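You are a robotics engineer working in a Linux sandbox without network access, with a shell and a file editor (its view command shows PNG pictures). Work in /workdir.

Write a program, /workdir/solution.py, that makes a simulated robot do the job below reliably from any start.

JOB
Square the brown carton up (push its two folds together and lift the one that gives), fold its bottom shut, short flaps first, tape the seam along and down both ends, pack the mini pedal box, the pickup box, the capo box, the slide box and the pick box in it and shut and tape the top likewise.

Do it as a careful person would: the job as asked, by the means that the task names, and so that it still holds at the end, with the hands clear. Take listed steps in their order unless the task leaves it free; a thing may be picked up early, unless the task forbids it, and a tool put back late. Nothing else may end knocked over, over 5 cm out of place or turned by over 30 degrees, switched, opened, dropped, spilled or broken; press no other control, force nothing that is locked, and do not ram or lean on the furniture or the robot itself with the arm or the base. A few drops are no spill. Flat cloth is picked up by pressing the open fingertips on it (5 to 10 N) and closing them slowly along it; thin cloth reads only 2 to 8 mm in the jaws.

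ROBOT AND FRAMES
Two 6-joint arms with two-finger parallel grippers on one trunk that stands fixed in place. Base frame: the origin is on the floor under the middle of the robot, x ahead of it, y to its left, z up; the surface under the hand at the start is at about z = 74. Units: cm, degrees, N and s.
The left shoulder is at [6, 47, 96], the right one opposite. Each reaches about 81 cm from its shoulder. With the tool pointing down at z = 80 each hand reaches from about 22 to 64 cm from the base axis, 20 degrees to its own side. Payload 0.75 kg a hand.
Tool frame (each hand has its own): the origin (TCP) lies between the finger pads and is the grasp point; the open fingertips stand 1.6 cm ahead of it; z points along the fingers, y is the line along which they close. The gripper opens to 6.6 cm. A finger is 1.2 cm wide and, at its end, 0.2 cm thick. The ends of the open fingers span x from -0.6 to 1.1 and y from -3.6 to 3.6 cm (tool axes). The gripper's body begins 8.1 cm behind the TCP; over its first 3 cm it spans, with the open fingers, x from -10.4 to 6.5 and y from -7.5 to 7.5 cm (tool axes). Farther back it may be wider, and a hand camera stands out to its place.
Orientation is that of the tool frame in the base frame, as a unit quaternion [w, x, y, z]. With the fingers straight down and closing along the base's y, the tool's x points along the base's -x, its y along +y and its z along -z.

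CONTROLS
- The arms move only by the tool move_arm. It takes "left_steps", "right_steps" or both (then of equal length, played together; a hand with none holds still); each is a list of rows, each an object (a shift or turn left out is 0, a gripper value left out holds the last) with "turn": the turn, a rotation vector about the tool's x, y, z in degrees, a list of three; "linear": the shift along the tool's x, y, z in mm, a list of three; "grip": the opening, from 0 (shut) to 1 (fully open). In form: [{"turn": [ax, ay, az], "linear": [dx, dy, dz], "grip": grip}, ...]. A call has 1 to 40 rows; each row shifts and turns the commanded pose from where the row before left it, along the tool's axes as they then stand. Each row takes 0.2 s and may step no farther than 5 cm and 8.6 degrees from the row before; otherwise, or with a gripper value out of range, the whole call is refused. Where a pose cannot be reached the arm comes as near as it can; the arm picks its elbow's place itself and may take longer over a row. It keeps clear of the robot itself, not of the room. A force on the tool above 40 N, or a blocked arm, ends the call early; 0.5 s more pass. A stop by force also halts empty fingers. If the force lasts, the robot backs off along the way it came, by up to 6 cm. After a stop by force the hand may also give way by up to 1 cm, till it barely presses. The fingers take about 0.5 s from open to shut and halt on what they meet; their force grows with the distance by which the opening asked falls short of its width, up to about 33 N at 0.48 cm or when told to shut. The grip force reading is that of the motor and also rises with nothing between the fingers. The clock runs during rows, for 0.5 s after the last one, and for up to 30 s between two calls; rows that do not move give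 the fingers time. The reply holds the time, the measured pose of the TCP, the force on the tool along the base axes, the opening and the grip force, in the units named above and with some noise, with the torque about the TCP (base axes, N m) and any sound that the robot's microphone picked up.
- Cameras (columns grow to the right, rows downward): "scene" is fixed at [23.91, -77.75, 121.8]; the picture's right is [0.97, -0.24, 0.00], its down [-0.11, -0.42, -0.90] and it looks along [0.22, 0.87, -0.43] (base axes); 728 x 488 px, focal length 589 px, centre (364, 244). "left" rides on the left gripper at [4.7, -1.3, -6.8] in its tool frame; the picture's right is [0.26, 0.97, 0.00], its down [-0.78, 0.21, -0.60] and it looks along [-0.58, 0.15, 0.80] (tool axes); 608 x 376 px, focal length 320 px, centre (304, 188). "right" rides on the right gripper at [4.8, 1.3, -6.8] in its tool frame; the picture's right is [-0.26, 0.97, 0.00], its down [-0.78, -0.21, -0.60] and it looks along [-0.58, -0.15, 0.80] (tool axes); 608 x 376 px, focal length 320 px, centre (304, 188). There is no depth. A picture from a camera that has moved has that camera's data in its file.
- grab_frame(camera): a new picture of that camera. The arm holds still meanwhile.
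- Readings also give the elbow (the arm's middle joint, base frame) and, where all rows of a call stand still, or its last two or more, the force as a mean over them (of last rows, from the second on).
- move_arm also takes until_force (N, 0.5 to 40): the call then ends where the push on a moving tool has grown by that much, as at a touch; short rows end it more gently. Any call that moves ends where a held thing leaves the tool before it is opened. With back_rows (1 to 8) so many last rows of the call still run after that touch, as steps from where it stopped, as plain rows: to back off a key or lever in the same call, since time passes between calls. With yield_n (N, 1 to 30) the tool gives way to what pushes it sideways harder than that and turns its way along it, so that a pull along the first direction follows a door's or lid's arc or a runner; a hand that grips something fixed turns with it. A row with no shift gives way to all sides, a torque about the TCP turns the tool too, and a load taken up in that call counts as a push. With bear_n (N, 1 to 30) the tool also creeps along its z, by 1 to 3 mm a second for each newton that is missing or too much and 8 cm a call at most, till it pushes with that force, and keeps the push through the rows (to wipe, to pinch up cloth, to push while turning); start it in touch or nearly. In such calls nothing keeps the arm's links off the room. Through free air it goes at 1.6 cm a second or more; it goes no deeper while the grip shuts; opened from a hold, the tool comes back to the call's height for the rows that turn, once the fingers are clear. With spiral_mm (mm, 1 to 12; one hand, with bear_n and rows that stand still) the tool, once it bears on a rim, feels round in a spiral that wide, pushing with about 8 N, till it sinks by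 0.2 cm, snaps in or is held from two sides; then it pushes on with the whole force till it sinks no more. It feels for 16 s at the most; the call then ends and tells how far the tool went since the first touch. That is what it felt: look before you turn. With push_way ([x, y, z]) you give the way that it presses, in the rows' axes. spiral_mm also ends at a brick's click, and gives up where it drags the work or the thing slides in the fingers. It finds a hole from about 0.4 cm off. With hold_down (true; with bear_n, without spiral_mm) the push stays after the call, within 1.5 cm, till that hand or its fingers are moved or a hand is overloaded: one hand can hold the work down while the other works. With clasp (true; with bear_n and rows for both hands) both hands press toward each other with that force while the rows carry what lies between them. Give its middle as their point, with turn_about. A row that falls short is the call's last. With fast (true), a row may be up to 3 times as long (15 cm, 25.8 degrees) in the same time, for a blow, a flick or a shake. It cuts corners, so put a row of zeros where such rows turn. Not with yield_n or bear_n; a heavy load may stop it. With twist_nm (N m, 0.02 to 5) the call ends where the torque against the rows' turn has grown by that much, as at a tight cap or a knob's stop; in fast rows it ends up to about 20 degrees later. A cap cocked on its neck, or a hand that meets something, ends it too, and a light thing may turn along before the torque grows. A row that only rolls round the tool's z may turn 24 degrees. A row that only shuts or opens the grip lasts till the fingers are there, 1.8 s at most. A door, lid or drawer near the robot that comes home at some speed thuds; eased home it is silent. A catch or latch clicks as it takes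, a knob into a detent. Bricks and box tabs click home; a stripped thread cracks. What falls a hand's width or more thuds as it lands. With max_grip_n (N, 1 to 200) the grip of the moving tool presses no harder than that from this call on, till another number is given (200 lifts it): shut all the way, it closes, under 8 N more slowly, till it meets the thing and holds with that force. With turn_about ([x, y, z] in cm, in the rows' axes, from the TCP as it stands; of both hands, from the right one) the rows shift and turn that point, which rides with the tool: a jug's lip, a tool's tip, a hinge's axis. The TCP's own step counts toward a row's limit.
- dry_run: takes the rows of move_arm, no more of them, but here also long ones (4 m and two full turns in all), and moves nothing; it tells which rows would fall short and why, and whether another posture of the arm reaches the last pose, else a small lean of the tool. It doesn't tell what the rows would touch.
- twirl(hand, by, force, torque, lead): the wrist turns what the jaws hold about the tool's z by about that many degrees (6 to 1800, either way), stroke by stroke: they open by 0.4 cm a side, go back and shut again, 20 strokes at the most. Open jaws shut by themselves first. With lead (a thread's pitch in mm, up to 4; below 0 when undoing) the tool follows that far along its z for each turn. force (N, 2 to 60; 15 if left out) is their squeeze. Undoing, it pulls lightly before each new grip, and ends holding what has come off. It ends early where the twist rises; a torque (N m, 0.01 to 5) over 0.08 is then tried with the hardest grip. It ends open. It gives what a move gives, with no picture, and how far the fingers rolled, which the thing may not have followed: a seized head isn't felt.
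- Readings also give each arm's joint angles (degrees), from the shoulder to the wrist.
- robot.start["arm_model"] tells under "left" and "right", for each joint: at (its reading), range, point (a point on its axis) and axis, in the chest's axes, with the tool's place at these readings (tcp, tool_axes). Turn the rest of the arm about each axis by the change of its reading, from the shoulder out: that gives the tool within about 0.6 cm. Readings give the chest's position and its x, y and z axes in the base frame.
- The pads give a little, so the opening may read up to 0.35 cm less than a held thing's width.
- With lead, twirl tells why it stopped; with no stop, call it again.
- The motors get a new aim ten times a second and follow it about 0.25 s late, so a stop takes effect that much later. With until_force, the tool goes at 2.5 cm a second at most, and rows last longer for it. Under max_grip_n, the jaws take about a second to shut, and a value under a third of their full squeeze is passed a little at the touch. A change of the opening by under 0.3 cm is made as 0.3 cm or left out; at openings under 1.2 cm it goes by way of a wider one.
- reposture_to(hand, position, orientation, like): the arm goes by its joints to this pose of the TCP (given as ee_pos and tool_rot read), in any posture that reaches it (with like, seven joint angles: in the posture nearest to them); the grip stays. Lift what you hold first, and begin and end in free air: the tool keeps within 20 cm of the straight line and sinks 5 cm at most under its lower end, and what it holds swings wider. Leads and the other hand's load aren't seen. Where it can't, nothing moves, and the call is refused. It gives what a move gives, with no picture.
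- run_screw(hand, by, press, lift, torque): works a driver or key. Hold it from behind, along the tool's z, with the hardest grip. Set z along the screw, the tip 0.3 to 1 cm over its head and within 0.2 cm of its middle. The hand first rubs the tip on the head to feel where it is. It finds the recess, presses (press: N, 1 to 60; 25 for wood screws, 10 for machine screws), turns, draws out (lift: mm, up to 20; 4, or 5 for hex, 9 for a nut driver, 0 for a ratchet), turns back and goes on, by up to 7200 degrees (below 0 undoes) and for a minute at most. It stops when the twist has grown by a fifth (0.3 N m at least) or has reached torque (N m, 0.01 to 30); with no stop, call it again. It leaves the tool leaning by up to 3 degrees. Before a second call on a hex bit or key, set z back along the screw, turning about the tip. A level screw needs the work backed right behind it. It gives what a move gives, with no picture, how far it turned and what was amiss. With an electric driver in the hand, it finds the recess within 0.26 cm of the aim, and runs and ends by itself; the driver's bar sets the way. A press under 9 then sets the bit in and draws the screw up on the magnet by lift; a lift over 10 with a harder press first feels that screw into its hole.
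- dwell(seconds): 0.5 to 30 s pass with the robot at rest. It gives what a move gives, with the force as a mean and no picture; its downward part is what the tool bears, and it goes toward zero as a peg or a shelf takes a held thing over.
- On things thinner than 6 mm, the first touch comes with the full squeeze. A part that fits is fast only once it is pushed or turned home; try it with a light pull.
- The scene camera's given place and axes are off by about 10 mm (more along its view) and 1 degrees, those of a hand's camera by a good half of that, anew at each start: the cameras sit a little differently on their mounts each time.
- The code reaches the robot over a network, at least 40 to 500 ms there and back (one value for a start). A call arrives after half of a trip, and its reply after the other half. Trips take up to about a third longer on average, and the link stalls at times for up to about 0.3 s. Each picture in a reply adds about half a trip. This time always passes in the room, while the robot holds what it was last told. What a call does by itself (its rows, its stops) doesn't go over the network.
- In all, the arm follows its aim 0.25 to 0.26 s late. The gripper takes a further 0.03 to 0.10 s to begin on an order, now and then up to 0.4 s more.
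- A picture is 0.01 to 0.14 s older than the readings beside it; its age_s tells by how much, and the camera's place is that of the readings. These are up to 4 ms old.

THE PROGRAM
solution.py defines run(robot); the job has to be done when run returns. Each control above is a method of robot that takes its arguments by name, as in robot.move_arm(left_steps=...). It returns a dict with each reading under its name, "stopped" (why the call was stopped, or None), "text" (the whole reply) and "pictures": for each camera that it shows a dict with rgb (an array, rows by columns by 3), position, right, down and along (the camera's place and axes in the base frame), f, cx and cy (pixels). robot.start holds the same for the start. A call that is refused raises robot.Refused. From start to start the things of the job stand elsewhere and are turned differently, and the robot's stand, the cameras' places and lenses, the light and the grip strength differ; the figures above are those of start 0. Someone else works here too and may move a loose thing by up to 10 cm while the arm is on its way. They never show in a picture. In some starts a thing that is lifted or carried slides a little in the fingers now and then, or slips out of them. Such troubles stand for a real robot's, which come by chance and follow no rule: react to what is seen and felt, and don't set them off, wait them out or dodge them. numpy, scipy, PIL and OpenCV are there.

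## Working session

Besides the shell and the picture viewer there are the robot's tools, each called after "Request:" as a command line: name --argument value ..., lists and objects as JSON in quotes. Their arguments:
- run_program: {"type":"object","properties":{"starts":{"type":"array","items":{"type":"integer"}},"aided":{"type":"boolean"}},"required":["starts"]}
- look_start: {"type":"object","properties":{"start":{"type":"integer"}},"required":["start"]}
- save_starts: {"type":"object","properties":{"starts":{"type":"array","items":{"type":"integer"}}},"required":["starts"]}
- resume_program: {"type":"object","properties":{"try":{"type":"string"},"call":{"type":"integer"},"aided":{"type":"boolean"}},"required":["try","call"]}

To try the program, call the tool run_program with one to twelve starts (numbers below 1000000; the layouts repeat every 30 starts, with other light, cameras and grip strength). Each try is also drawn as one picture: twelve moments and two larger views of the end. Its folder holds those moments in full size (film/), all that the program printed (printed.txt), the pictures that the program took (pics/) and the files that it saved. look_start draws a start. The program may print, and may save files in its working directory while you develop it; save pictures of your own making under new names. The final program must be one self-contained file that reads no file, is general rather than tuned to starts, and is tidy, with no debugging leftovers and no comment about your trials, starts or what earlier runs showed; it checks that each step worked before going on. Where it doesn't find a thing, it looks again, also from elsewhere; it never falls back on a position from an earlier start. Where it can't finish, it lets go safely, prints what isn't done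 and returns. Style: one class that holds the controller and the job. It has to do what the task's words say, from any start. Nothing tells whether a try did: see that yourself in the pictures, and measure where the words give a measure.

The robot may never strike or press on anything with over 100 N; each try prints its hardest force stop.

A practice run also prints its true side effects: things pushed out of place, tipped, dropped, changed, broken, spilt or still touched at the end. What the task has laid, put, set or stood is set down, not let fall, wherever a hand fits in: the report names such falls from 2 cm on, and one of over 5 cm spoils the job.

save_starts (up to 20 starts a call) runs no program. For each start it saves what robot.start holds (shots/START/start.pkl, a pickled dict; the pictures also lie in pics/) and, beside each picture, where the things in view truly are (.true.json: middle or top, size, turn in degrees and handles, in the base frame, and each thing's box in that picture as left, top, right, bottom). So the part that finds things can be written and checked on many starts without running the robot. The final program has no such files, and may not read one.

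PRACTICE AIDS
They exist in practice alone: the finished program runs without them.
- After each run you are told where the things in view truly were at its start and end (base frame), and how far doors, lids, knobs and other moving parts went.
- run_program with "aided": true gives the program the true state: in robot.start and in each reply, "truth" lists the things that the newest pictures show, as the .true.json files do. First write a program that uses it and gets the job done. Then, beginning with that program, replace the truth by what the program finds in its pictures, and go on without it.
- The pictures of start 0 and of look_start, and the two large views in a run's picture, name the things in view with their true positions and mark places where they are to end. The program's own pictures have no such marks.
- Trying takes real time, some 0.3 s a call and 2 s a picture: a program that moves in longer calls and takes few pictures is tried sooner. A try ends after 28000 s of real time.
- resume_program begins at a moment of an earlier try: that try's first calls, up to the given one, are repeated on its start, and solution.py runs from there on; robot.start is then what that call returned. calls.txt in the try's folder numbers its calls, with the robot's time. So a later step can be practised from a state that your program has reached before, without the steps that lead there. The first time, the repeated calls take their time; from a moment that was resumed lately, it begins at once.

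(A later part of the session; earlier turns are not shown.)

```bash
cd /workdir; cat src/f_job.py
```

```text
    # ------------------------------------------------------------ squaring the carton up

    def fold_moves(self, ground):
        """The left hand as a stop at the left fold, and the right one pushing on the other fold and lifting it."""
        def stop(aside, bearing, slant, roll, gap, up, rock=0):
            half = np.where(roll % 180, 0.2, 0.6)
            edge = shift(-HALF_LENGTH - gap, aside, up + 2 * half * sin(slant))
            return ground @ edge @ lean(bearing, slant + rock) @ shift(half) @ turn('z', roll) @ TIPS

        def lifter(aside, roll, span, rise, up=0, rock=0):
            edge = shift(span * cos(rise) - HALF_LENGTH, aside, 0.75 + up + span * sin(rise))
            slant = np.where(roll, 20, 27) - 0.8 * np.minimum(rise, 12) + rock
            return ground @ edge @ lean(180, slant) @ shift(0.6) @ turn('z', roll) @ TIPS

        aside, bearing, slant, roll = stops = grid((-3, 0, 3), range(-45, 46, 15), (18, 24, 31, 39, 47), (-90, 0, 90, 180))
        blunt = np.where(roll % 180, slant < 28, (slant > 25) | (slant < 23) & (roll == 0))
        lifters = grid((-1.5, 0, 1.5), (0, 180))
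        return {'left': Move(stop, stops, (vec(0.8, 0.8, 0, 0, 0), vec(7, 0, 0, 0, 0)), 0,
                             9 * blunt + np.abs(aside) / 8 + np.abs(bearing) / 60 + (roll != 180) / 3),
                'right': Move(lifter, lifters, (vec(38.8, 38.8, 38, 36.2, 33.8), vec(0, 0, 0, 15, 23), vec(7, 0, 0, 0, 0)),
                              4.5, np.abs(lifters[0]) / 8 + (lifters[1] == 0) / 2)}

    def fold_options(self, ground):
        return {'touch': ('table', 'carton', 'tray'), 'carton': carton_solid(lying_carton(ground, vec(2, 2, 2, 36, 55)))}

    def open_folds(self):
        """Pushes the two folds together and lifts the right one, till the walls come apart."""
        ground = ground_of(self.carton)
        poses = self.plan('push the folds together', self.fold_moves(ground), **self.fold_options(ground))
        stop, lifter = poses['left'], poses['right']

        def span():
            return norm(origin(self.tool('left') @ invert(stop(0, 0)) @ ground @ shift(-HALF_LENGTH, 0, 0.4))[0]
                        - origin(self.tool('right') @ shift(0.25, 0, 1.6))) - 0.6

        self.travel({'left': stop(0.8, 7)[0], 'right': lifter(38.8, 0, 7)[0]}, {'left': 0, 'right': 4.5})
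        self.follow({'left': stop(0.8, -0.1), 'right': lifter(38.8, 0)}, rest=1)
        self.follow({'left': stop(-0.6, -0.1), 'right': lifter(37.6, 0)}, step=0.4, rest=1)
        self.note('touch', span())
        self.follow({'left': stop(-1.4, -0.1), 'right': lifter(36.8, ramp(0, 15))}, step=0.8, rest=1)
        self.note('lifted', span())
        for rock in (6, -6, 6, -6):
            if span() < 37.2:
                break
            self.follow({'left': stop(-1.6, -0.1, rock), 'right': lifter(36.5, 15, 0, rock)}, swing=3, rest=1)
            self.note('rock', span())
        opened = span() < 37.2
        if opened:
            self.follow({'left': stop(-0.2, -0.1), 'right': lifter(vec(35.8, 34.9, 33.8), vec(16, 19.5, 23))}, rest=3)
            self.note('arc', span())
        self.follow({'left': stop(vec(0, 0, 0.8), 0), 'right': lifter(vec(37.4, 38.2, 39), vec(10, 3, 2))})
        self.follow({'left': stop(0.8, 7), 'right': lifter(39, 2, 9)}, step=2.5, free=True)
        if not opened:
            raise Trouble('the folds did not give')
        self.carton = lying_carton(ground, 15)

    def crease_walls(self):
        """Takes the lifted fold between the open fingers, and carries it so far over that the walls stay upright."""
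        ground, opening = ground_of(self.carton), 5.5

        def cradle(aside, tilt, roll, shear, back=0, press=0):
            slant = np.interp(shear, (20, 50, 90, 135), (32, 40, 42, 24))
            drop = opening * sin(slant) - CARD * (1 + cos(shear))
            down = np.maximum(shear, 90 - slant)
            tip = shift(HALF_LENGTH + 2 * HALF_WIDTH * cos(shear) + CARD * sin(shear) - drop * cos(down) / sin(down), aside,
                        CARD * (1 - cos(shear)) + 2 * HALF_WIDTH * sin(shear) - drop - press)
            return ground @ tip @ turn('x', tilt) @ lean(180, slant) @ shift(-opening / 2, 0, -back) @ turn('z', roll) @ TIPS

        stop = self.fold_moves(ground)['left']
        stop.course, stop.cost = (vec(0.8, 0, 0, 0, 2, 12, 14), vec(7, 0, 0, 0, 6, 12, 16)), np.abs(stop.choices[0]) / 8
        shears, cradles = vec(14, 14, 45, 76, 76, 105, 135), grid((-2, 0, 2), (-12, 0, 12), (-90, 90))
        moves = {'left': stop, 'right': Move(cradle, cradles, (shears, vec(7, 0, 0, 0, 0, 0, 0)), opening,
                                             np.abs(cradles[0]) / 8 + np.abs(cradles[1]) / 24)}
        poses = self.plan('raise the walls', moves, touch=('table', 'carton', 'tray'), carton=carton_solid(lying_carton(ground, shears)))
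        stop, cradle = poses['left'], poses['right']

        def swing(*shears):
            shears = ramp(*shears, count=8)
            self.follow({'right': cradle(shears, 0, np.interp(shears, (65, 76, 110, 135), (0, 0.5, 0.5, 0.3)))}, step=1.5)

        self.travel({'left': stop(0.8, 7)[0], 'right': cradle(14, 7)[0]}, {'left': 0, 'right': opening})
        self.follow({'left': stop(vec(0.8, 0.2), 0), 'right': cradle(14, vec(2, 0))})
        swing(14, 45, 76)
        self.note('cradle')
        self.follow({'left': stop(vec(1, 2, 12, 14), vec(0.5, 6, 12, 16))}, step=2.5, free=True)
        swing(76, 105, 138)
        self.wait(10)
        self.note('over')
        self.follow({'right': cradle(ramp(138, 110, 80, count=6))}, step=1.5)
        self.follow({'right': cradle(80, 7)}, step=2, free=True)
        self.carton = lying_carton(ground, 82)

    # ------------------------------------------------------------ standing it up and closing it

    def room_for(self, frames, points, *skip):
        """How far a thing, given by points in its frame, keeps from the rest along each of its paths."""
        return distance(apply(frames, points), self.around('table', *skip)).min((-1, -2))

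    def work_place(self, height):
        """Where the carton is to stand: on the table, clear of the other things, and handy for taping."""
        x, y, yaw = grid(np.arange(30, 48.0), np.arange(-28, -3.0), range(-55, -24, 5))
        frames = stand(x, y, height, yaw)
        corners = apply(frames, outline([block(shift(0, 0, TABLE + 7 - height), 23, 17, 14)], 5))
        solids = self.around('table', 'carton') + moved(self.gun_home, GUN_HEAD + GUN_HANDLE)
        room = np.minimum(distance(corners, solids).min((1, 2)) - 1.5, corners[..., 0].min((1, 2)) - self.table[0] + 1)
        reach = slack('right', seam_tools(frames, invert(gun_grip(GUN_DROOP)), *SEAM))
        cost = np.hypot(x - 37, (y + 14) / 1.5) + np.abs(yaw + 40) / 5
        return frames[np.argmax(10 * np.minimum(room, 1.5) + 10 * np.minimum(reach, 1.5) - cost[:, 0]), 0]

    def stand_up(self):
        """Takes the carton by its uppermost bottom flap, and stands it on its top flaps."""
        start, goal, carton = self.carton.frame, self.work_place(ON_FLAPS), self.carton
        heading, points = yaw_of(start), outline(carton_solid(changed(carton, frame=np.eye(4))))

        def carried(half_turns, lift, share):
            tilt, moving = 90 * np.clip(1.1 - share / 0.6, 0, 1), np.clip((share - 0.1) / 0.8, 0, 1)
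            height = (ON_FLAPS - TABLE) * cos(tilt) + (start[2, 3] - TABLE) * sin(tilt)
            x, y = (start[k, 3] + (goal[k, 3] - start[k, 3]) * moving for k in (0, 1))
            yaw = heading + (yaw_of(goal) + 180 * half_turns - heading) * np.clip((share - 0.2) / 0.7, 0, 1)
            return stand(x, y, TABLE + height + lift * np.minimum(1, 10 * np.minimum(share, 1 - share)), yaw) @ turn('x', tilt)

        def pinch(half_turns, lift, along, skew, pitch, roll, share, back=0):
            flap = flap_frame(changed(carton, frame=carried(half_turns, lift, share)), 2, -pitch * np.clip(1 - 4 * share, 0, 1))
            return flap @ shift(along, 0, FLAP - 2.3) @ turn('y', 180 + skew) @ turn('z', roll) @ shift(0, 0, -back)

        choices = grid((-1, 0, 1), (3, 10), (-5, 0, 5), range(-50, 51, 20), (0, 7, 14), (0, 180))
        half_turns, lift, along, skew, pitch, _ = choices
        shares = np.linspace(0, 1, 11)
        tight = np.clip(1.5 - self.room_for(carried(half_turns, lift, shares[1:-1]), points, 'carton'), 0, 9)[:, None]
        cost = 2 * tight + lift / 30 + np.abs(along) / 8 + np.abs(skew) / 100 + pitch / 14 + np.abs(half_turns) / 5
        move = Move(pinch, choices, (np.r_[0, shares, 1], np.r_[7, 0 * shares, 7]), 4, cost)
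        self.park('left')
        pinch = self.plan('stand the carton up', {'right': move}, skip=('carton',))['right']
        self.travel({'right': pinch(0, 7)[0]}, {'right': 4})
        self.follow({'right': pinch(0)}, rest=1)
        self.grip(right=0)
        self.note('pinch', self.width('right'))
        if not 0.1 < self.width('right') < 0.9:
            raise Trouble('the flap is not between the fingers')
        self.follow({'right': pinch(np.linspace(0, 1, 41))}, step=1.8, rest=2)
        self.note('stood', self.width('right'))
        self.grip(right=4)
        self.follow({'right': pinch(1, 8)}, step=2, free=True)
        self.carton = new_carton(goal, 85)

    def park(self, *hands):
        self.travel({hand: REST[hand] for hand in hands})

    def both(self, poses, *course):
        return {hand: pose(*course) for hand, pose in poses.items()}

    def begin(self, poses, opening, *course):
        """Takes the hands through free air to a point of their course."""
        self.travel({hand: pose(*course)[0] for hand, pose in poses.items()}, dict.fromkeys(poses, opening))

    def flap_tip(self, k, angle, along, reach, out, up):
        """A level frame by the outer face of an upper flap, with x toward the middle of the carton."""
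        carton = changed(self.carton, shear=90)
        tip = origin(flap_frame(carton, k, angle) @ shift(along, -0.4 - out, reach))
        return stand(tip[..., 0], tip[..., 1], tip[..., 2] + up, yaw_of(wall_frame(carton, k)) + 90)

    def with_flaps(self, walls, angles):
        """The carton's solid as two of its upper flaps go through the angles."""
        return carton_solid(changed(self.carton, upper=[angles if k in walls else a for k, a in enumerate(self.carton.upper)]))

    def fold_short_flaps(self):
        """Pushes both short flaps in together, and so far down that they come to rest about level."""
        first = min(self.carton.upper[1::2])

        def push(k, tilt, slant, more, roll, angle, out=0, up=0):
            tip = self.flap_tip(k, angle, 0, np.interp(angle, (60, 120, 150), (6, 4.5, 3.3)), out, up)
            return tip @ turn('x', tilt) @ lean(0, slant + more * np.interp(angle, (90, 135), (1, 0))) @ turn('z', roll) @ TIPS

        tilt, slant, more, roll = choices = grid((-18, -9, 0, 9, 18), (3, 8, 13, 17, 22), (0, 18), (-90, 0, 90, 180))
        # Leaning farther, the finger's tapered side would meet the crease.
        cost = 9 * (slant > np.select([roll == 0, roll == 180], [22, 17], 13)) + np.abs(tilt) / 40 + slant / 60
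        course = vec(first, first, first, 50, 95, 142), vec(3, 3, 0, 0, 0, 0), vec(6, 0, 0, 0, 0, 0)
        moves = {hand: Move(partial(push, k), choices, course, 0, cost) for hand, k in zip(HANDS, (3, 1))}
        poses = self.plan('fold the short flaps', moves, touch=('carton',), carton=self.with_flaps((1, 3), course[0]))
        self.begin(poses, 0, first, 3, 6)
        self.follow(self.both(poses, first, vec(3, 0)), step=1.5)
        self.follow(self.both(poses, ramp(first, 165, count=18)), step=1)
        self.wait(10)
        self.note('shorts')
        self.follow(self.both(poses, ramp(165, 60, count=7)), step=1.5)
        self.follow(self.both(poses, 60, 2, 6), step=2.5, free=True)
        self.carton = changed(self.carton, shear=90, upper=[self.carton.upper[0], 85, self.carton.upper[2], 85])

    def fold_long_flaps(self):
        """Pushes both long flaps down together, and holds them till their creases have set."""
        first = min(self.carton.upper[::2])

        def push(k, along, bearing, slant, roll, angle, out=0, up=0):
            return self.flap_tip(k, angle, along * (1 - k), 6.3, out, up) @ lean(bearing, slant) @ turn('z', roll) @ TIPS

        bearing, slant, _ = choices = grid(range(-100, 101, 20), (20, 32, 44, 54), (-90, 0, 90, 180))
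        course = vec(first, first, first, 45, 90), vec(2, 2, 0, 0, 0), vec(6, 0, 0, 0, 0)
        variants = [{hand: Move(partial(push, k, along), choices, course, 0, abs(along) / 10 + np.abs(bearing) / 300)
                     for hand, k in zip(HANDS, (2, 0))} for along in (0, -4)]
        poses = self.plan('fold the long flaps', *variants, touch=('carton',), carton=self.with_flaps((0, 2), course[0]))
        self.begin(poses, 0, first, 2, 6)
        self.follow(self.both(poses, first, vec(2, 0)), step=1.5)
        self.follow(self.both(poses, ramp(first, 35, count=7)), step=0.8, rest=12)
        self.note('half')
        self.follow(self.both(poses, ramp(35, 106, count=8)), step=1)
        self.wait(10)
        self.note('longs')
        self.follow(self.both(poses, ramp(106, 35)), step=1.5)
        self.follow(self.both(poses, 35, 2, 5), step=2.5, free=True)
        self.carton = changed(self.carton, upper=[53, self.carton.upper[1], 53, self.carton.upper[3]])

    # ------------------------------------------------------------ the tape gun

    def drag_gun(self, goal):
        """Takes the gun by its handle and draws it over the table."""
        def take(slant, skew, roll, share, back=0):
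            way = origin(goal) - origin(self.gun)
            gun = shift(share * way[0], share * way[1]) @ self.gun
            return gun @ gun_grip(slant, skew) @ turn('z', roll) @ shift(0, 0, -back)

        slant, skew, _ = choices = grid((0, 10), (-10, 0, 10), (0, 180))
        move = Move(take, choices, (vec(0, 0, 1, 1), vec(8, 0, 0, 8)), 5.4, np.abs(skew) / 8)
        take = self.plan('move the tape gun', {'right': move}, skip=('gun', 'handle'), touch=('table',))['right']
        self.grasp_handle(take)
        self.follow({'right': take(1)}, rest=1)
        self.grip(right=5.4)
        self.gun = take(1)[0] @ turn('z', -take.args[2][0]) @ invert(gun_grip(take.args[0][0]))
        self.follow({'right': take(1, 8)}, step=2.5, free=True)

    def grasp_handle(self, take):
        self.travel({'right': take(0, 8)[0]}, {'right': 5.4})
        self.follow({'right': take(0)}, step=1.5, rest=1)
        self.grip(right=0)
        self.note('handle', self.width('right'))
        if not 1.7 < self.width('right') < 2.6:
            raise Trouble('the handle is not between the fingers')

    def plan_tilt(self, gun, purpose):
        """The right hand's way to the gun's handle, and on with it till the gun hangs against the hand."""
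        def take(slant, skew, share, back=0, up=0):
            skewed = gun @ gun_grip(0, skew) @ invert(gun_grip(0))
            tilted = skewed @ shift(15.2, 0, -2.9) @ turn('y', 40 * share) @ shift(-15.2, 0, 2.9)
            return shift(0, 0, up) @ tilted @ gun_grip(slant + (GUN_DROOP - slant) * share) @ shift(0, 0, -back)

        slant, skew = choices = grid((0, 8, 16, 24), range(-15, 16, 5))
        course = vec(0, 0, 0.5, 1, 1), vec(8, 0, 0, 0, 0), vec(0, 0, 0, 0, 8)
        load, self.load['right'] = self.load['right'], None
        try:
            move = Move(take, choices, course, 5.4, np.abs(skew) / 12 - slant / 60)
            return self.plan(purpose, {'right': move}, skip=('gun', 'handle'), touch=('table',))['right']
        finally:
            self.load['right'] = load

    def lift_gun(self):
        take = self.plan_tilt(self.gun, 'take the tape gun')
        self.grasp_handle(take)
        self.follow({'right': join(take(ramp(0, 1, count=8)), take(1, 0, 8))}, step=1.5, rest=2, free=True)
        self.gun = None
        self.hold_gun(gun_grip(GUN_DROOP))

    def hold_gun(self, grip):
        self.gun_in_hand = invert(grip)
        self.load['right'] = outline(moved(self.gun_in_hand, GUN_HEAD + GUN_HANDLE), 5)

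    def lay_gun_down(self, goal):
        """Sets the gun's head on the table, and lowers the handle, which turns in the fingers."""
        take = self.plan_tilt(goal, 'lay the tape gun down')
        self.travel({'right': take(1, 0, 8)[0]})
        self.follow({'right': take(ramp(1, 0, count=8))}, step=1, rest=2)
        self.note('laid')
        self.load['right'], self.gun = None, goal
        self.grip(right=5.4)
        self.follow({'right': take(0, 8)}, step=2, free=True)

    def gun_tools(self, *course):
        return seam_tools(self.carton.frame, self.gun_in_hand, *course)

    def tape_seam(self):
        """Tapes up one end, along the seam and down the other end, while the left hand holds the carton."""
        top, end = self.carton.frame @ shift(0, 0, HINGE_HEIGHT[0] + CARD / 2), HALF_LENGTH + CARD + ROLLER_RADIUS
        shut = carton_solid(changed(self.carton, upper=[90] * 4))

        def hold(along, aside, bearing, slant, roll, up, back=0):
            return top @ shift(along, aside, up) @ lean(bearing, slant) @ shift(0, 0, -back) @ turn('z', roll) @ TIPS

        def roll_along(*course):
            return Move(lambda _, *course: self.gun_tools(*course)[None], grid((0,)), course, 2.2)

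        choices = grid((-7, -5, -3), (0,), (-30, -15, 0, 15), (25, 35, 45, 55), (0, 180))
        first = {'left': Move(hold, choices, (vec(8, 4, 0, 0, 0, 7), vec(0, 0, 0, 0, 0, 8)), 5.9,
                              np.abs(choices[0] + 3) / 8 + np.abs(choices[2]) / 40),
                 'right': roll_along(vec(20, 20, end + 2, end + 2, 5, 5), vec(0, 0, -5, 3, 3, 3), vec(*[100] * 4, 92, 92))}
        choices = grid((-4, 0, 4), (6.5,), range(-130, 1, 15), (35, 45, 55), (0, 90, 180, 270))
        second = {'left': Move(hold, choices, (vec(4, 0, 0, 0, 0, 0), vec(6, 0, 0, 0, 0, 0)), 0, np.abs(choices[0]) / 8),
                  'right': roll_along(vec(5, 5, -4, -end, -end - 2.5, -end - 5), vec(3, 3, 3, 3.5, -4.5, 0), vec(92, 92, 65, 35, 30, 65))}
        hold, brace = (self.plan(purpose, moves, touch=('carton',), carton=shut)['left']
                       for purpose, moves in (('hold the flaps shut', first), ('hold the carton', second)))

        def roll(*points, step=0.8):
            course = [ramp(*values, count=3) for values in zip(*points)]
            self.follow({'right': self.gun_tools(*course)}, step=step, swing=4)
            self.note('roll', points[-1])

        self.travel({'left': hold(8)[0], 'right': self.gun_tools(20, 0, 100)}, {'left': 5.9})
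        self.follow({'left': hold(4)}, step=1)
        self.follow({'left': hold(0.3)}, step=0.7, openings={'left': 2.9})
        self.follow({'left': hold(-2.2)}, step=0.7, rest=1)
        self.carton = changed(self.carton, upper=[90] * 4)
        self.note('held')
        roll((end + 3, -5.5, 102), (end, -5.5, 102), step=1.5)
        roll((end - 3.4, -5.5, 102), (end - 3.4, -0.3, 102))
        roll((end - 2.2, 0.5, 102), (end - 1.8, 0.7, 100), (5, 0.6, 92))
        self.follow({'left': hold(vec(2, 7), vec(0, 8))}, step=1.5, free=True)
        self.travel({'left': brace(4, 6)[0]}, {'left': 0})
        self.follow({'left': brace(vec(3, -1.5))}, step=1, rest=1)
        roll((5, 0.6, 92), (-4, 0.6, 65), (-end + 1.2, 0.6, 38))
        roll((-end + 0.4, 0.2, 35), (-end + 0.4, -0.8, 33), (-end + 1.5, -1, 32), (-end + 1.5, -5.5, 30))
        self.cut(roll, end)
        self.follow({'left': brace(vec(2, 4), vec(0, 6))}, step=2, free=True)

    def cut(self, roll, end):
        roll((-end + 1, -5.5, 30), (-end - 1.5, -5, 50), (-end - 2.5, -4.5, 65))
        roll((-end - 2.5, -4.5, 65), (-end - 5, 0, 65))
        roll((-end - 5, 0, 65), (-end - 6, 6, 65))

    # ------------------------------------------------------------ the job

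    def make_room(self):
        """Drags the gun aside if it leaves the right hand no room at its fold."""
        ground, gun = ground_of(self.carton), self.gun
        for away in np.arange(0, 10, 1.5):
            self.gun = shift(*ground[:3, 0] * away) @ gun
            if self.weigh({'right': self.fold_moves(ground)['right']}, **self.fold_options(ground)).room > 1:
                break
        goal, self.gun = self.gun, gun
        if away:
            self.drag_gun(goal)

    def steps(self):
        look = self.look_at_carton
        return [('calibrate', self.calibrate), ('room', self.make_room), ('open', self.open_folds), ('crease', self.crease_walls),
                ('look1', look), ('stand', self.stand_up), ('look2', look), ('short', self.fold_short_flaps), ('look3', look),
                ('long', self.fold_long_flaps), ('lookgun', self.look_at_gun), ('gun', self.lift_gun), ('inhand', self.look_at_held_gun), ('look4', lambda: self.see_carton(self.look_at(origin(self.carton.frame), ('left',)))),
                ('tape', self.tape_seam), ('down', lambda: self.lay_gun_down(self.gun_home)), ('look5', look)]
```

```bash
cd /workdir; cat src/c_vision.py; cat dev/harness.py dev/truth.py dev/layouts.py dev/mock.py dev/x1.py dv.sh; cat dev/e12.py dev/e14.py
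```

```text
# ---------------------------------------------------------------- calibration

# The joint angles (left, right) from which the hand cameras survey the table.
SURVEY = [((-28, -10, 91, -2, 97, -13), (52, 6, 77, 5, 98, 37)),
          ((20, -14, 132, -45, 74, 97), (68, 4, 116, -48, 35, 10)),
          ((-25, -38, 145, -86, 33, -56), (17, 9, 95, 68, 54, 62)),
          ((7, 44, 78, -60, 106, -24), (47, 40, 48, 5, 90, -59)),
          ((-36, 40, 59, -40, 82, 18), (-11, 34, 77, 48, 102, -46)),
          ((-41, 28, 62, -21, 73, -2), (-53, 2, 155, 66, 95, 2)),
          ((-73, 46, 54, 56, 102, 15), (-23, -46, 145, 48, 69, -117)),
          ((-58, 18, 60, -6, 100, -27), (13, -21, 102, -2, 103, -1))]
# How far off a hand's joint readings and its camera's mount may be, and a single picture beyond that.
ERROR_SPREAD = vec(1, 1.5, 1.5, 2.5, 2.5, 2.5, 0.6, 0.6, 0.6, 0.5, 0.5, 0.5)
PICTURE_SPREAD = vec(0.04, 0.04, 0.04, 0.08, 0.08, 0.08)
# Planes, with their extents, that lie about as the table's top and the leaflet's face do.
PLANES = [(shift(15, -70, TABLE + 3), (65, 120)), (shift(55, -65, TABLE - 4) @ turn('y', -53), (45, 90))]
FINGER_CORNERS = np.array([(x, y, z) for xs, ys, z in [((-0.35, 0.85), (0, 0.2), 1.6), ((-1.7, 1.7), (0, 1.8), -1.5),
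                                                       ((-3, 2.6), (0, 2.6), -4.2)] for x in xs for y in ys])


def camera_frame(shot, errors):
    """Where the camera of a picture was, given the errors of its arm's readings and of its mount."""
    return forward(shot.hand, shot.joints + errors[:6]) @ shot.mount @ step_frame(errors[6:])


def project(shot, points, camera=None):
    """The pixels of points in a picture."""
    local = apply(invert(shot.camera if camera is None else camera), points)
    return local[..., :2] / np.maximum(local[..., 2:], 0.5) * shot.focal + shot.centre


def rays(shot, pixels):
    return unit(np.c_[(pixels - shot.centre) / shot.focal, np.ones(len(pixels))]) @ shot.camera[:3, :3].T


def tinted(shot, colour):
    """Where a picture has a colour, given as hue, its spread and the least saturation."""
    hue, saturation, value = np.moveaxis(cv2.cvtColor(shot.rgb, cv2.COLOR_RGB2HSV_FULL), -1, 0)
    return (np.abs(wrap(hue * (360 / 256) - colour[0])) < colour[1]) & (saturation > 255 * colour[2]) & (value > 40)


def finger_mask(shot, border):
    """Where a picture is not covered by the hand's own fingers."""
    mask = np.ones(shot.rgb.shape[:2], np.uint8)
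    for side in (1, -1):
        corners = (FINGER_CORNERS + vec(0, shot.opening / 2, 0)) * vec(1, side, 1)
        pixels = project(shot, corners, invert(shot.tool) @ shot.camera)
        cv2.fillConvexPoly(mask, cv2.convexHull(np.round(pixels).astype(np.int32)), 0)
    return cv2.erode(mask, np.ones((2 * border + 1,) * 2))


def plane_to_picture(shot, plane, scale):
    """The homography from a raster on a frame's x-y plane, `scale` pixels to the cm, into a picture."""
    lens = np.array([[shot.focal, 0, shot.centre[0]], [0, shot.focal, shot.centre[1]], [0, 0, 1]])
    return lens @ (invert(shot.camera) @ plane)[:3, [0, 1, 3]] @ np.diag([1 / scale, 1 / scale, 1])


def features(shot):
    """Pixels and descriptors of a picture's features: as it is, and as if it faced each of the PLANES."""
    grey, free = cv2.cvtColor(shot.rgb, cv2.COLOR_RGB2GRAY), finger_mask(shot, 10)
    free[:4] = free[-4:] = free[:, :4] = free[:, -4:] = 0
    sift, found = cv2.SIFT_create(1200, contrastThreshold=0.012, enable_precise_upscale=True), []
    for plane, size in [(None, None)] + PLANES:
        if plane is None:
            warp, view, mask = np.eye(3), grey, free
        else:
            warp, size = plane_to_picture(shot, plane, 8), (8 * size[0], 8 * size[1])
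            view = cv2.warpPerspective(grey, warp, size, flags=cv2.INTER_CUBIC | cv2.WARP_INVERSE_MAP,
                                       borderMode=cv2.BORDER_REPLICATE)
            mask = cv2.warpPerspective(free, warp, size, flags=cv2.INTER_NEAREST | cv2.WARP_INVERSE_MAP)
        keys = [key for key in sift.detect(view, mask) if key.size < 14 and (warp @ vec(*key.pt, 1))[2] > 0]
        if plane is not None:
            keys = list({key.pt: key for key in keys}.values())
            for key in keys:
                key.angle = 0
        looks = sift.compute(view, keys)[1] if keys else np.ones((0, 128), np.float32)
        pixels = np.array([(*key.pt, 1) for key in keys]).reshape(-1, 3) @ warp.T
        found.append((pixels[:, :2] / pixels[:, 2:], np.sqrt(looks / (looks.sum(1)[:, None] + 1))))
    return found


def matches(shot_a, shot_b, found_a, found_b, tolerance):
    """The features that look alike in two pictures, among those whose rays pass within the tolerance."""
    (pixels_a, looks_a), (pixels_b, looks_b) = found_a, found_b
    if min(len(pixels_a), len(pixels_b)) < 2:
        return np.zeros((0, 2), int)
    ray_a, ray_b = rays(shot_a, pixels_a), rays(shot_b, pixels_b)
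    base = unit(origin(shot_b.camera) - origin(shot_a.camera))
    meet = (np.abs(unit(np.cross(base, ray_a)) @ ray_b.T) < tolerance) & ((ray_a @ base)[:, None] > ray_b @ base - tolerance)
    alike = looks_a @ looks_b.T * meet
    a, b = np.arange(len(alike)), alike.argmax(1)
    mutual, best = alike.argmax(0)[b] == a, alike[a, b]
    alike[a, b] = 0
    return np.c_[a, b][mutual & (best > 0.88) & (1 - best < 0.6 * (1 - alike.max(1)))]


def feature_tracks(shots, found, rough):
    """Sightings of points that three or more pictures show: picture, point and pixel of each."""
    parent = {}

    def root(key):
        while parent.setdefault(key, key) != key:
            key = parent[key]
        return key

    for i, j in itertools.combinations(range(len(shots)), 2):
        pairs = [((i, kind, a), (j, kind, b)) for kind, both in enumerate(zip(found[i], found[j]))
                 for a, b in matches(shots[i], shots[j], *both, 0.15 if rough else 0.008)]
        if rough:
            if len(pairs) < 12:
                continue
            flat = [np.array([(found[k][kind][0][x] - shots[k].centre) / shots[k].focal for k, kind, x in side])
                    for side in zip(*pairs)]
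            _, agree = cv2.findEssentialMat(*flat, np.eye(3), cv2.RANSAC, 0.999, 1 / shots[i].focal, 300)
            pairs = list(itertools.compress(pairs, agree[:, 0])) if agree is not None and agree.sum() >= 12 else []
        for a, b in pairs:
            parent[root(a)] = root(b)
    groups = {}
    for key in list(parent):
        groups.setdefault(root(key), []).append(key)
    tracks = [group for group in groups.values() if len(group) == len({key[0] for key in group}) >= 3]
    if len(tracks) < 30:
        raise Trouble('the pictures have too little in common to calibrate the arms')
    rows = np.array([(i, k, *found[i][kind][0][x]) for k, track in enumerate(tracks) for i, kind, x in track])
    return rows[:, 0].astype(int), rows[:, 1].astype(int), rows[:, 2:]


def totals(index, values, count):
    """The sums of the values that have the same index."""
    columns = [np.bincount(index, column, count) for column in values.reshape(len(index), -1).T]
    return np.stack(columns, -1).reshape((count,) + values.shape[1:])


def known_heights(shots, picture, point, pixels):
    """The height that each point has if it lies on the top of the box whose colour is all about it."""
    heights, at = np.full(point.max() + 1, np.nan), np.round(pixels).astype(int)
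    for kind in BOXES.values():
        shares = np.array([cv2.blur(tinted(shot, kind.colour).astype(np.float32), (13, 13)) for shot in shots])
        share = np.bincount(point, shares[picture, at[:, 1], at[:, 0]]) / np.bincount(point)
        heights[share > 0.4] = TRAY_FLOOR + kind.size[2]
    return heights


def adjust_bundle(shots, errors, picture, point, pixels, blur):
    """Fits both hands' errors and the points to sightings that may at first miss by `blur` pixels.

    Returns the errors, the points that fit well, and how many of those each picture shows.
    """
    count, points_count = len(shots), point.max() + 1
    focal = np.array([shot.focal for shot in shots])[picture, None]
    seen = (pixels - np.array([shot.centre for shot in shots])[picture]) / focal
    cameras = np.array([shot.camera for shot in shots])
    ray = unit(np.einsum('nij,nj->ni', cameras[picture, :3, :3], np.c_[seen, np.ones(len(seen))]))
    across = np.eye(3) - ray[:, :, None] * ray[:, None, :]
    points = np.linalg.solve(totals(point, across, points_count) + 1e-6 * np.eye(3),
                             totals(point, across @ origin(cameras)[picture, :, None], points_count))[..., 0]
    heights = known_heights(shots, picture, point, pixels)
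    prior = np.r_[ERROR_SPREAD, ERROR_SPREAD, np.tile(PICTURE_SPREAD, count)] ** -2.0
    unknowns = np.r_[errors['left'], errors['right'], np.zeros(6 * count)]
    chain = np.c_[np.zeros((6 * count, 24)), np.eye(6 * count)]
    for k in range(24):
        for i, shot in enumerate(shots):
            first = 12 * HANDS.index(shot.hand)
            errors = unknowns[first:first + 12]
            camera = camera_frame(shot, errors)
            cameras[i] = camera @ step_frame(unknowns[24 + 6 * i:30 + 6 * i])
            if k % 6 == 0:
                chain[6 * i:6 * i + 6, first:first + 12] = np.array(
                    [step_between(camera, camera_frame(shot, errors + nudge)) for nudge in np.eye(12) * 0.01]).T / 0.01
        view = invert(cameras)[picture]
        local = apply(view, points[point, None])[:, 0]
        depth = np.maximum(local[:, 2:], 3)
        miss, scale = (local[:, :2] / depth - seen) * focal, max(0.6, blur * 0.7 ** k)
        weight = ((local[:, 2] > 3) / (scale ** 2 + norm(miss) ** 2))[:, None, None]
        slope = np.concatenate([np.eye(2) + np.zeros((len(seen), 1, 1)), -(local[:, :2] / depth)[..., None]], 2)
        slope *= (focal / depth)[..., None]
        by_point = slope @ view[:, :3, :3]
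        by_camera = np.concatenate([-slope, np.radians(np.cross(slope, local[:, None]))], 2)
        point_t, camera_t = (weight * np.swapaxes(by, 1, 2) for by in (by_point, by_camera))
        firm = totals(point, point_t @ by_point, points_count) + 1e-3 * np.eye(3)
        pull = totals(point, point_t @ miss[..., None], points_count)
        above = np.nan_to_num(points[:, 2] - heights, nan=99)
        trust = (np.abs(above) < 0.8) / ((scale / 6) ** 2 + above ** 2)
        firm[:, 2, 2] += trust
        pull[:, 2, 0] += trust * above
        loose = np.linalg.inv(firm)
        mixed = np.zeros((points_count, count, 6, 3))
        mixed[point, picture] = camera_t @ by_point
        mixed = mixed.reshape(points_count, -1, 3)
        passed = mixed @ loose
        stiffness = -np.tensordot(passed, mixed, ((0, 2), (0, 2)))
        for i, own in enumerate(totals(picture, camera_t @ by_camera, count)):
            stiffness[6 * i:6 * i + 6, 6 * i:6 * i + 6] += own
        force = totals(picture, camera_t @ miss[..., None], count).ravel() - (passed @ pull).sum(0)[:, 0]
        change = -np.linalg.solve(chain.T @ stiffness @ chain + np.diag(prior), chain.T @ force + prior * unknowns)
        unknowns += change
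        points -= (loose @ (pull + ((chain @ change) @ mixed)[..., None]))[..., 0]
    fits = (norm(miss) < 1.2) & (local[:, 2] > 3)
    sharp = (np.bincount(point, fits) >= 3) & (np.trace(loose, axis1=1, axis2=2) < 0.3 ** 2)
    errors = dict(zip(HANDS, unknowns[:24].reshape(2, 12)))
    return errors, points[sharp], np.bincount(picture, fits & sharp[point], count)


# ---------------------------------------------------------------- practice only: harness
import os, pickle, glob, json, time, traceback
np.set_printoptions(precision=1, suppress=True, linewidth=200)
START = int(os.getcwd().split('start')[-1]) if 'start' in os.getcwd() else 0

class Spy:
    def __init__(s, robot): s.robot = robot; s.start = robot.start; s.Refused = robot.Refused; s.n = 0; s.truth = []; s.heard = []; s.log = []; s.time = 0
    def __getattr__(s, name):
        def call(**k):
            o = getattr(s.robot, name)(**k); s.n += 1; s.time = o.get('time_s', s.time)
            if name == 'grab_frame': s.truth.append(o.get('truth'))
            s.heard += [l[7:] for l in o.get('text', '').split('\n') if l.startswith('heard')]
            if o.get('stopped'): print('  STOP', s.n, o['stopped'][:150])
            return o
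        return call

class Dev(CartonPacker):
    NOTES = ()
    def picture(s, hand):
        shot = super().picture(hand); shot.call = s.robot.n; shot.truth = s.robot.truth[-1]; shot.step = s.step
        shot.state = {k: getattr(s, k, None) for k in ('carton', 'gun', 'gun_in_hand')}; shot.state['boxes'] = dict(s.boxes)
        shot.state['q'] = {h: s.joints(h) for h in HANDS}; shot.state['width'] = {h: s.width(h) for h in HANDS}
        s.robot.log.append(shot); return shot
    def truth_of(s, shots, scene=True):
        L = [x.truth for x in shots]
        if scene: s.robot.grab_frame(camera='scene'); L = [s.robot.truth[-1]] + L
        return merge_truth(L)
    def note(s, *a):
        if s.NOTES != 'all' and a[0] not in s.NOTES and s.step not in s.NOTES: return
        T = s.truth_of([]); c = true_carton(T, s.carton)
        err = {h: (origin(s.tool(h)) - origin(s.aimed(h))).round(1).tolist() for h in HANDS}
        print('  ', s.robot.n, *[np.round(x, 2) if not isinstance(x, str) else x for x in a], 'e', *err.values(), 'F', *[[round(x) for x in s.reading[h + '_wrist_force']] for h in HANDS],
              c and carton_text(c), *s.robot.heard); s.robot.heard = []
    def see_table(s, shots, points):
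        s.robot.grab_frame(camera='scene')
        T = merge_truth([s.robot.start.get('truth')] + s.robot.truth); json.dump([list(T0) for T0 in s.robot.truth if T0], open('survey_truth.json', 'w'))
        w = layout(START % 30)
        s.carton = true_carton(T); g = ground_of(s.carton); s.carton = lying_carton(stand(g[0, 3], g[1, 3], TABLE, yaw_of(g)), 2)
        s.boxes = {k: true_frame(T[k]) for k in BOXES}; s.tray = true_tray(T['blue order tray']) if 'blue order tray' in T else w.tray
        s.leaflet = true_leaflet(T['carton leaflet']) if 'carton leaflet' in T else w.leaflet; s.table = w.table
        s.gun = true_frame(T['red tape gun']) if 'red tape gun' in T else w.gun
        if 'red tape gun' not in T: s.look_at_gun()
        s.gun_home = s.gun; s.points = points
        tops = [(p[2] - TRAY_FLOOR - BOXES[k].size[2]) for k, f in s.boxes.items() for p in points if (np.abs(apply(invert(f), p[None])[0, :2]) < BOXES[k].size[:2] / 2 - .4).all()]
        print('   pts', len(points), 'top err %.2f' % np.median(tops), 'ground', pose_text(g), 'gun', pose_text(s.gun), 'rel', pose_text(invert(g) @ s.gun))
    def see_carton(s, shots):
        c = true_carton(s.truth_of(shots), s.carton); print('   carton', carton_text(c))
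        if abs(c.frame[2, 2]) > .9: c.frame = stand(*origin(c.frame), yaw_of(c.frame))
        s.carton = c
    def see_gun(s, shots): s.gun = true_frame(s.truth_of(shots, False)['red tape gun'])
    def true_grip(s, t):
        tool = s.tool('right'); c = vec(*t['centre']); w = tool[:3, :3].T @ (c - t['handles'][0])
        gy = vec(0, np.sign(w[1]), 0); gx = unit(w * vec(1, 0, 1)); G = shift(*c); G[:3, :3] = tool[:3, :3] @ np.c_[gx, gy, np.cross(gx, gy)]
        return invert(G) @ tool
    def see_held_gun(s, shots):
        g = s.true_grip(s.truth_of(shots)['red tape gun']); print('   grip', origin(g), 'phi %.1f' % atan(g[0, 2], -g[2, 2]), s.width('right')); s.hold_gun(g)

def practise(robot, cls, until=None):
    spy = Spy(robot); j = cls(spy) if robot.start['time_s'] == 0 else cls.__new__(cls); first = 0
    if robot.start['time_s'] > 0:
        for f in sorted(glob.glob(f'/workdir/runs/*_start{START}/ck_*.pkl'))[::-1]:
            d = pickle.load(open(f, 'rb'))
            if abs(d['reading']['time_s'] - robot.start['time_s']) < .3 and norm(vec(*d['reading']['right_ee_pos']) - robot.start['right_ee_pos']) < .1: break
        else: raise RuntimeError('no checkpoint')
        spy.n, name = d.pop('call'), d.pop('next'); j.__dict__.update(d); j.robot = spy; first = [n for n, _ in j.steps()].index(name); print('resumed', f)
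    try:
        marks = []
        for i, (name, step) in enumerate(j.steps()):
            if i < first: continue
            if i > first and not name.startswith('look'):
                j.wait(.5); d = {k: v for k, v in j.__dict__.items() if k != 'robot'}; d['reading'] = {k: v for k, v in j.reading.items() if k not in ('pictures', 'truth')}
                pickle.dump({**d, 'call': spy.n, 'next': name}, open(f'ck_{name}.pkl', 'wb')); marks.append(f'{name}:{spy.n}@{spy.time:.0f}')
            j.step = name; step()
            if name == until: break
    except Trouble as e: print('TROUBLE in', j.step, e, traceback.extract_tb(e.__traceback__)[1:][-3:][0].lineno)
    finally:
        print(*marks, 'end %.0f' % spy.time)
        for x in spy.log: x.rgb = None
        pickle.dump(spy.log, open('shots.pkl', 'wb'))

# ---------------------------------------------------------------- practice only: truth -> state
WALLS = ('front', 'right', 'back', 'left')

def merge_truth(lists):
    return {t['name'].replace('brown carton ', ''): t for l in lists for t in (l or [])}

def half_turned(c):
    return changed(c, frame=c.frame @ turn('z', 180), upper=c.upper[2:] + c.upper[:2], lower=c.lower[2:] + c.lower[:2])

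def over_turned(c):
    sw = lambda a: [a[2], a[1], a[0], a[3]]
    return changed(c, frame=c.frame @ turn('x', 180), shear=180 - c.shear, upper=sw(c.lower), lower=sw(c.upper))

def true_carton(T, like=None):
    sh = [T[k]['now'] for k in ('right wall', 'left wall') if k in T] + [180 - T[k]['now'] for k in ('back wall',) if k in T]
    shear = np.mean(sh) if sh else (like.shear if like else 2)
    c = new_carton(np.eye(4), shear, *[[T.get(f'{w} {e} flap', {}).get('now', np.nan) for w in WALLS] for e in ('bottom', 'top')])
    A, B = [], []
    for k, w in enumerate(WALLS):
        n = w + ' wall' if k else 'brown carton'
        if n in T: A.append(origin(wall_frame(c, k))); B.append(T[n]['centre'])
        for lower, e in ((False, 'bottom'), (True, 'top')):
            n = f'{w} {e} flap'
            if n in T:
                F = flap_frame(c, k, T[n]['now'], lower); A += [origin(F @ shift(0, 0, FLAP / 2)), origin(F)]; B += [T[n]['centre'], T[n]['pivot']]
    if len(A) < 4: return None
    A, B = np.array(A), np.array(B); R = Rotation.align_vectors(B - B.mean(0), A - A.mean(0))[0].as_matrix()
    c.frame = np.eye(4); c.frame[:3, :3] = R; c.frame[:3, 3] = B.mean(0) - R @ A.mean(0)
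    c.miss = np.abs(apply(c.frame, A) - B).max()
    if like is not None:
        c = max((c, half_turned(c), over_turned(c), half_turned(over_turned(c))), key=lambda x: np.trace(x.frame[:3, :3].T @ like.frame[:3, :3]))
    for k in range(4):
        if np.isnan(c.upper[k]): c.upper[k] = like.upper[k] if like else 0
        if np.isnan(c.lower[k]): c.lower[k] = like.lower[k] if like else 0
    return c

def true_frame(t): return stand(*t['centre'], t['yaw'])
def true_tray(t): return stand(*t['centre'][:2], TABLE, t['yaw'] + 90 * (t['size'][0] < t['size'][1]))
def true_leaflet(t): return stand(*t['centre'][:2], TABLE, wrap(t['yaw'] + 90, 180)) @ shift(-t['size'][1] / 2)
def pose_text(f): return f'({f[0,3]:.1f},{f[1,3]:.1f},{f[2,3]:.1f},{yaw_of(f):.0f})'
def carton_text(c):
    return f'{pose_text(c.frame)} up{c.frame[2,2]:.2f} sh{c.shear:.0f} U{[round(a) for a in c.upper]} L{[round(a) for a in c.lower]}'
import json, glob, os, pickle
EDGE=[24.5,25,21,22,23,19,19,23,15,17,17,22,19,15,21,24,14,18,14,24,25,14,21,14,19,20,19,24,20,18]
FOOT=[61,62,61,60,60,57,56,59,51,54,54,61,56,52,60,63,51,57,52,64,63,51,58,51,57,56,57,62,58,57]
def layout_truth(s):
    L = [json.load(open(f))['things'] for k in (s, s + 30, s + 60) for f in glob.glob(f'/workdir/shots/{k}/pics/*.true.json')]
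    for f in glob.glob('/workdir/runs/*/survey.pkl'):
        if int(f.split('start')[1].split('/')[0]) % 30 == s:
            g = f.replace('survey.pkl', 'survey_truth.json')
            if not os.path.exists(g): json.dump(pickle.load(open(f, 'rb'))['truth'], open(g, 'w'))
    for f in glob.glob('/workdir/runs/*/survey_truth.json'):
        if int(f.split('start')[1].split('/')[0]) % 30 == s: L += json.load(open(f))
    return merge_truth(L)
def fake_gun(c, s):
    P = outline(GUN_HEAD + GUN_HANDLE); S = carton_solid(c)
    for y in np.arange(-25, -90, -.5):
        g = stand(FOOT[s] - 15, y, GUN_MIDDLE, s * 7 % 30 - 15)
        if distance(apply(g, P), S).min() > 1 + s * 3 % 7 and y < c.frame[1, 3] - 15: return g
def layout(s):
    T = layout_truth(s); w = SimpleNamespace(); c = true_carton(T)
    g = ground_of(c); w.carton = lying_carton(stand(g[0, 3], g[1, 3], TABLE, yaw_of(g)), 2); g = ground_of(w.carton)
    w.boxes = {k: true_frame(T[k]) for k in BOXES if k in T}
    P = np.array([origin(f) for f in w.boxes.values()]); y = yaw_of(list(w.boxes.values())[0])
    w.tray = true_tray(T['blue order tray']) if 'blue order tray' in T else stand(*P.mean(0)[:2], TABLE, y)
    w.leaflet = true_leaflet(T['carton leaflet']) if 'carton leaflet' in T else stand(FOOT[s], -13, TABLE, 0)
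    w.gun = true_frame(T['red tape gun']) if 'red tape gun' in T else fake_gun(w.carton, s)
    w.table = (EDGE[s], 100, -85, 55); w.known = [k for k in ('blue order tray', 'carton leaflet', 'red tape gun') if k in T]
    return w
import sys
for f in ('src/a_geom','src/b_things','src/c_vision'): exec(compile(open(f'/workdir/{f}.py').read(),f,'exec'))
import glob
exec(compile(''.join(open(f).read() for f in sorted(glob.glob('/workdir/src/[d-y]_*.py'))),'cls','exec'))
for f in ('dev/truth','dev/layouts'): exec(compile(open(f'/workdir/{f}.py').read(),f,'exec'))
import time, traceback
np.set_printoptions(precision=1, suppress=True, linewidth=200)
class Fake:
    Refused = RuntimeError
    def __init__(s, n):
        s.start = pickle.load(open(f'/workdir/shots/{n}/start.pkl', 'rb')); s.time = 0
class Mock(CartonPacker):
    """no physics: the hands are where they are aimed"""
    def joints(s, hand): return s.aim[hand] if hasattr(s, 'aim') else read_joints(hand, s.reading)
    def play(s, tracks, openings=None, rest=0, free=False):
        s.opening.update(openings or {}); s.robot.time += .2 * (max([len(t) for t in tracks.values()], default=0) + rest) + .8
        for h, t in tracks.items(): s.aim[h] = t[-1]
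    def wait(s, t): s.robot.time += t
    def width(s, hand): return {"room": 2.1, "gun": 2.1, "stand": .3}.get(s.step, 0)
    def picture(s, hand): return None
    def note(s, *a): pass
    def see_carton(s, shots): pass
    see_gun = see_held_gun = see_carton
    def weigh(s, moves, **o):
        b = super().weigh(moves, **o); b.moves, b.o = moves, o; s.last.append(b); return b
    def explain(s, b):
        o = dict(b.o); touch, skip = o.pop('touch', ()), o.pop('skip', ()); S = {k: v for k, v in {**s.solids(), **o}.items() if k not in skip}; out = []; Q = {}; B = {}
        for h, m in b.moves.items():
            P = b.poses[h](*m.course); P = P.reshape(-1, 4, 4); q = Q[h] = inverse(h, P); B[h] = s.balls(h, m.opening); c, r = arm_balls(h, q, B[h])
            sl = [slack(h, P[i:i + 1]) for i in range(len(P))]; i = np.argmin(sl); L = [(sl[i], f'slack@{i}{q[i].round().astype(int).tolist()}'.replace(' ', ''))]
            for k, v in S.items():
                f = TIP_BALLS * (k in touch); d = distance(c[:, f:], v) - r[f:]; i, n = np.unravel_index(d.argmin(), d.shape); L.append((d.min(), f'{k}@{i}b{n + f}'))
            out += [f'{h[0]}:{t}={v:.1f}' for v, t in sorted(L)[:3] if v < 1]
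        for h in HANDS: Q.setdefault(h, s.aim[h]); B.setdefault(h, s.balls(h))
        g = np.ravel(s.apart(Q, B)); return ' {' + ' '.join(out) + (f' apart@{g.argmin()}={g.min():.1f}' if g.min() < 1 else '') + '}'
    def plan(s, purpose, *v, **o):
        s.last = []
        try: return super().plan(purpose, *v, **o)
        finally:
            b = max(s.last, key=lambda x: x.score)
            if purpose != 'look' or b.room < .1: s.rooms.append(f'{s.step}:{b.room:.1f}' + (str([[round(float(np.ravel(a)[0]), 1) for a in p.args if not callable(a)] for p in b.poses.values()]).replace(' ', '').replace('.0', '') if s.verbose else '') + (s.explain(b) if b.room < (.6 if s.verbose else .1) else ''))
def trial(n, verbose=False, until=None, cls=Mock):
    j = cls(Fake(n)); w = layout(n); j.rooms = []; j.last = []; j.verbose = verbose; t0 = time.time()
    for k in ('carton', 'gun', 'tray', 'leaflet', 'table', 'boxes'): setattr(j, k, getattr(w, k))
    j.gun_home = j.gun; j.aim = {h: vec(*q) for h, q in zip(HANDS, SURVEY[-1])}; end = 'ok'
    try:
        for name, step in j.steps()[1:]:
            j.step = name; step()
            if name == 'stand': j.rooms.append(pose_text(j.carton.frame))
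            if name == until: break
    except Trouble as e: end = f'TROUBLE {j.step}: {e} {[x.lineno for x in traceback.extract_tb(e.__traceback__)][1:]}'
    print(n, end, f'{j.robot.time:.0f}s cpu{time.time() - t0:.0f}', *j.rooms, flush=True); return j
if __name__ == '__main__':
    a = sys.argv[1:]; v = '-v' in a; until = [x[2:] for x in a if x.startswith('u=')]
    for n in [int(x) for x in a if x.isdigit()] or range(30): trial(n, v, until[0] if until else None)
class X(Dev):
    NOTES = ('open', 'over', 'pinch', 'stood', 'shorts', 'half', 'longs', 'tape', 'laid', 'handle')
def run(robot): practise(robot, X)
#!/bin/bash
# ./dv.sh dev/xNN.py : practice build
cd /workdir; cat src/[a-y]_*.py dev/truth.py dev/layouts.py dev/harness.py "$@" > solution.py; python3 -m py_compile solution.py
def exp(d):
    def walls(): d.pic('scene'); T = d.truth; return T['brown carton']['tilt'], T['right wall']['now'], T['brown carton']['centre']
    d.pic('scene'); c = d.truth['brown carton']; G = Rz(np.radians(c['yaw'])); u, v = G[:,0], G[:,1]; O = V(*c['centre'][:2], 74) - v*1
    def L(s, z, ln):
        RL = lean(u, ln); low = RL @ V(.85, 0, 1.6); fr = RL @ V(-.35, 0, 1.6)
        return O + u*(s - fr@u) + UP*(z - low[2]), RL
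    g = 3.5
    def Rr(s, z, lam):
        l = np.radians(lam); R = frame(-u*np.sin(l) - UP*np.cos(l), -u*np.cos(l) + UP*np.sin(l)); return O + u*s + UP*z - R @ V(.25, -g/2, 1.6), R
    def rep(t):
        e = [(d.at(h)[0] - d.want(h)[0]) @ u for h in HANDS]
        print('  ', t, np.round(e, 1), 'z', (d.at('right')[0] - d.want('right')[0])[2].round(2), 'F', [round(np.array(d.r[h + '_wrist_force']) @ u) for h in HANDS], d.r['right_wrist_force'][2], walls())
    d.jgo(left=L(-11.8, 8, 22), right=Rr(27.8, 8, 8.5), lgrip=.7, rgrip=g/6.6, quiet=True)
    d.go(left=L(-11.8, -.2, 22), right=Rr(27.8, -.1, 8.5), step=1.5, quiet=True); rep('down')
    d.go(left=L(-10.8, -.2, 22), right=Rr(26.0, -.1, 8.5), step=.5, quiet=True); rep('squeeze')
    d.go(right=Rr(25.6, 2.5, 8.5), step=.5, quiet=True); rep('lift')
    for ll in (28, 34, 40):
        d.go(left=L(-10.8, -.2, ll), ang=3, quiet=True); rep(ll)
    d.go(right=Rr(24.6, 2.5, 8.5), step=.5, quiet=True); rep('more')
    for ll in (34, 28, 22):
        d.go(left=L(-10.8, -.2, ll), ang=3, quiet=True); rep(ll)
def exp(d):
    def walls(): d.pic('scene'); T = d.truth; return T['brown carton']['tilt'], T['right wall']['now'], T['brown carton']['centre'], T['brown carton']['yaw']
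    G = Rz(np.radians(-97)); u, v = G[:,0], G[:,1]; O = V(44.2,-2.6, 74); g = 5.5
    lam = lambda th: np.interp(th, [20,50,90,135], [32,40,42,24]); pr = lambda th: np.interp(th, [20,70,80,110,135], [0,0,.5,.5,.3])
    p, R = cradle(O, u, 20, 32, g)
    d.jgo(left=stop_pose(O, u, -12, 8, 38), right=(p - R[:,2]*9, R), rgrip=g/6.6, quiet=True)
    d.go(left=stop_pose(O, u, -11.2, 0, 38), right=(p, R), step=1.5); print(walls())
    def to(a0, a1, k=1):
        d.go(right=[cradle(O, u, b, lam(b), g, pr(b)*k) for b in np.linspace(a0,a1,int(abs(a1-a0)/4)+2)[1:]], step=1.5); print(walls())
    to(20,55); to(55,81)
    d.rel(dl=-u*3+UP*.5, quiet=True, step=1); print(walls()); d.rel(dl=-u*3+UP*8, quiet=True); d.rel(dl=-u*10+UP*6, quiet=True); print(walls())
    to(81,115); to(115,138); to(138,80,0)
    d.rel(dr=u*3+UP*3, quiet=True, step=1); d.rel(dr=u*4+UP*4, quiet=True); print(walls())
    c, u, v, w = carton(d); u = unit(V(u[0],u[1],0)); M = np.c_[u, np.cross(UP, u), UP]
    if d.truth['right wall']['now'] > 60: quarter(d, c + (w@u)*1.5*u, M, V(39,-10,74+13.1), -60)
```

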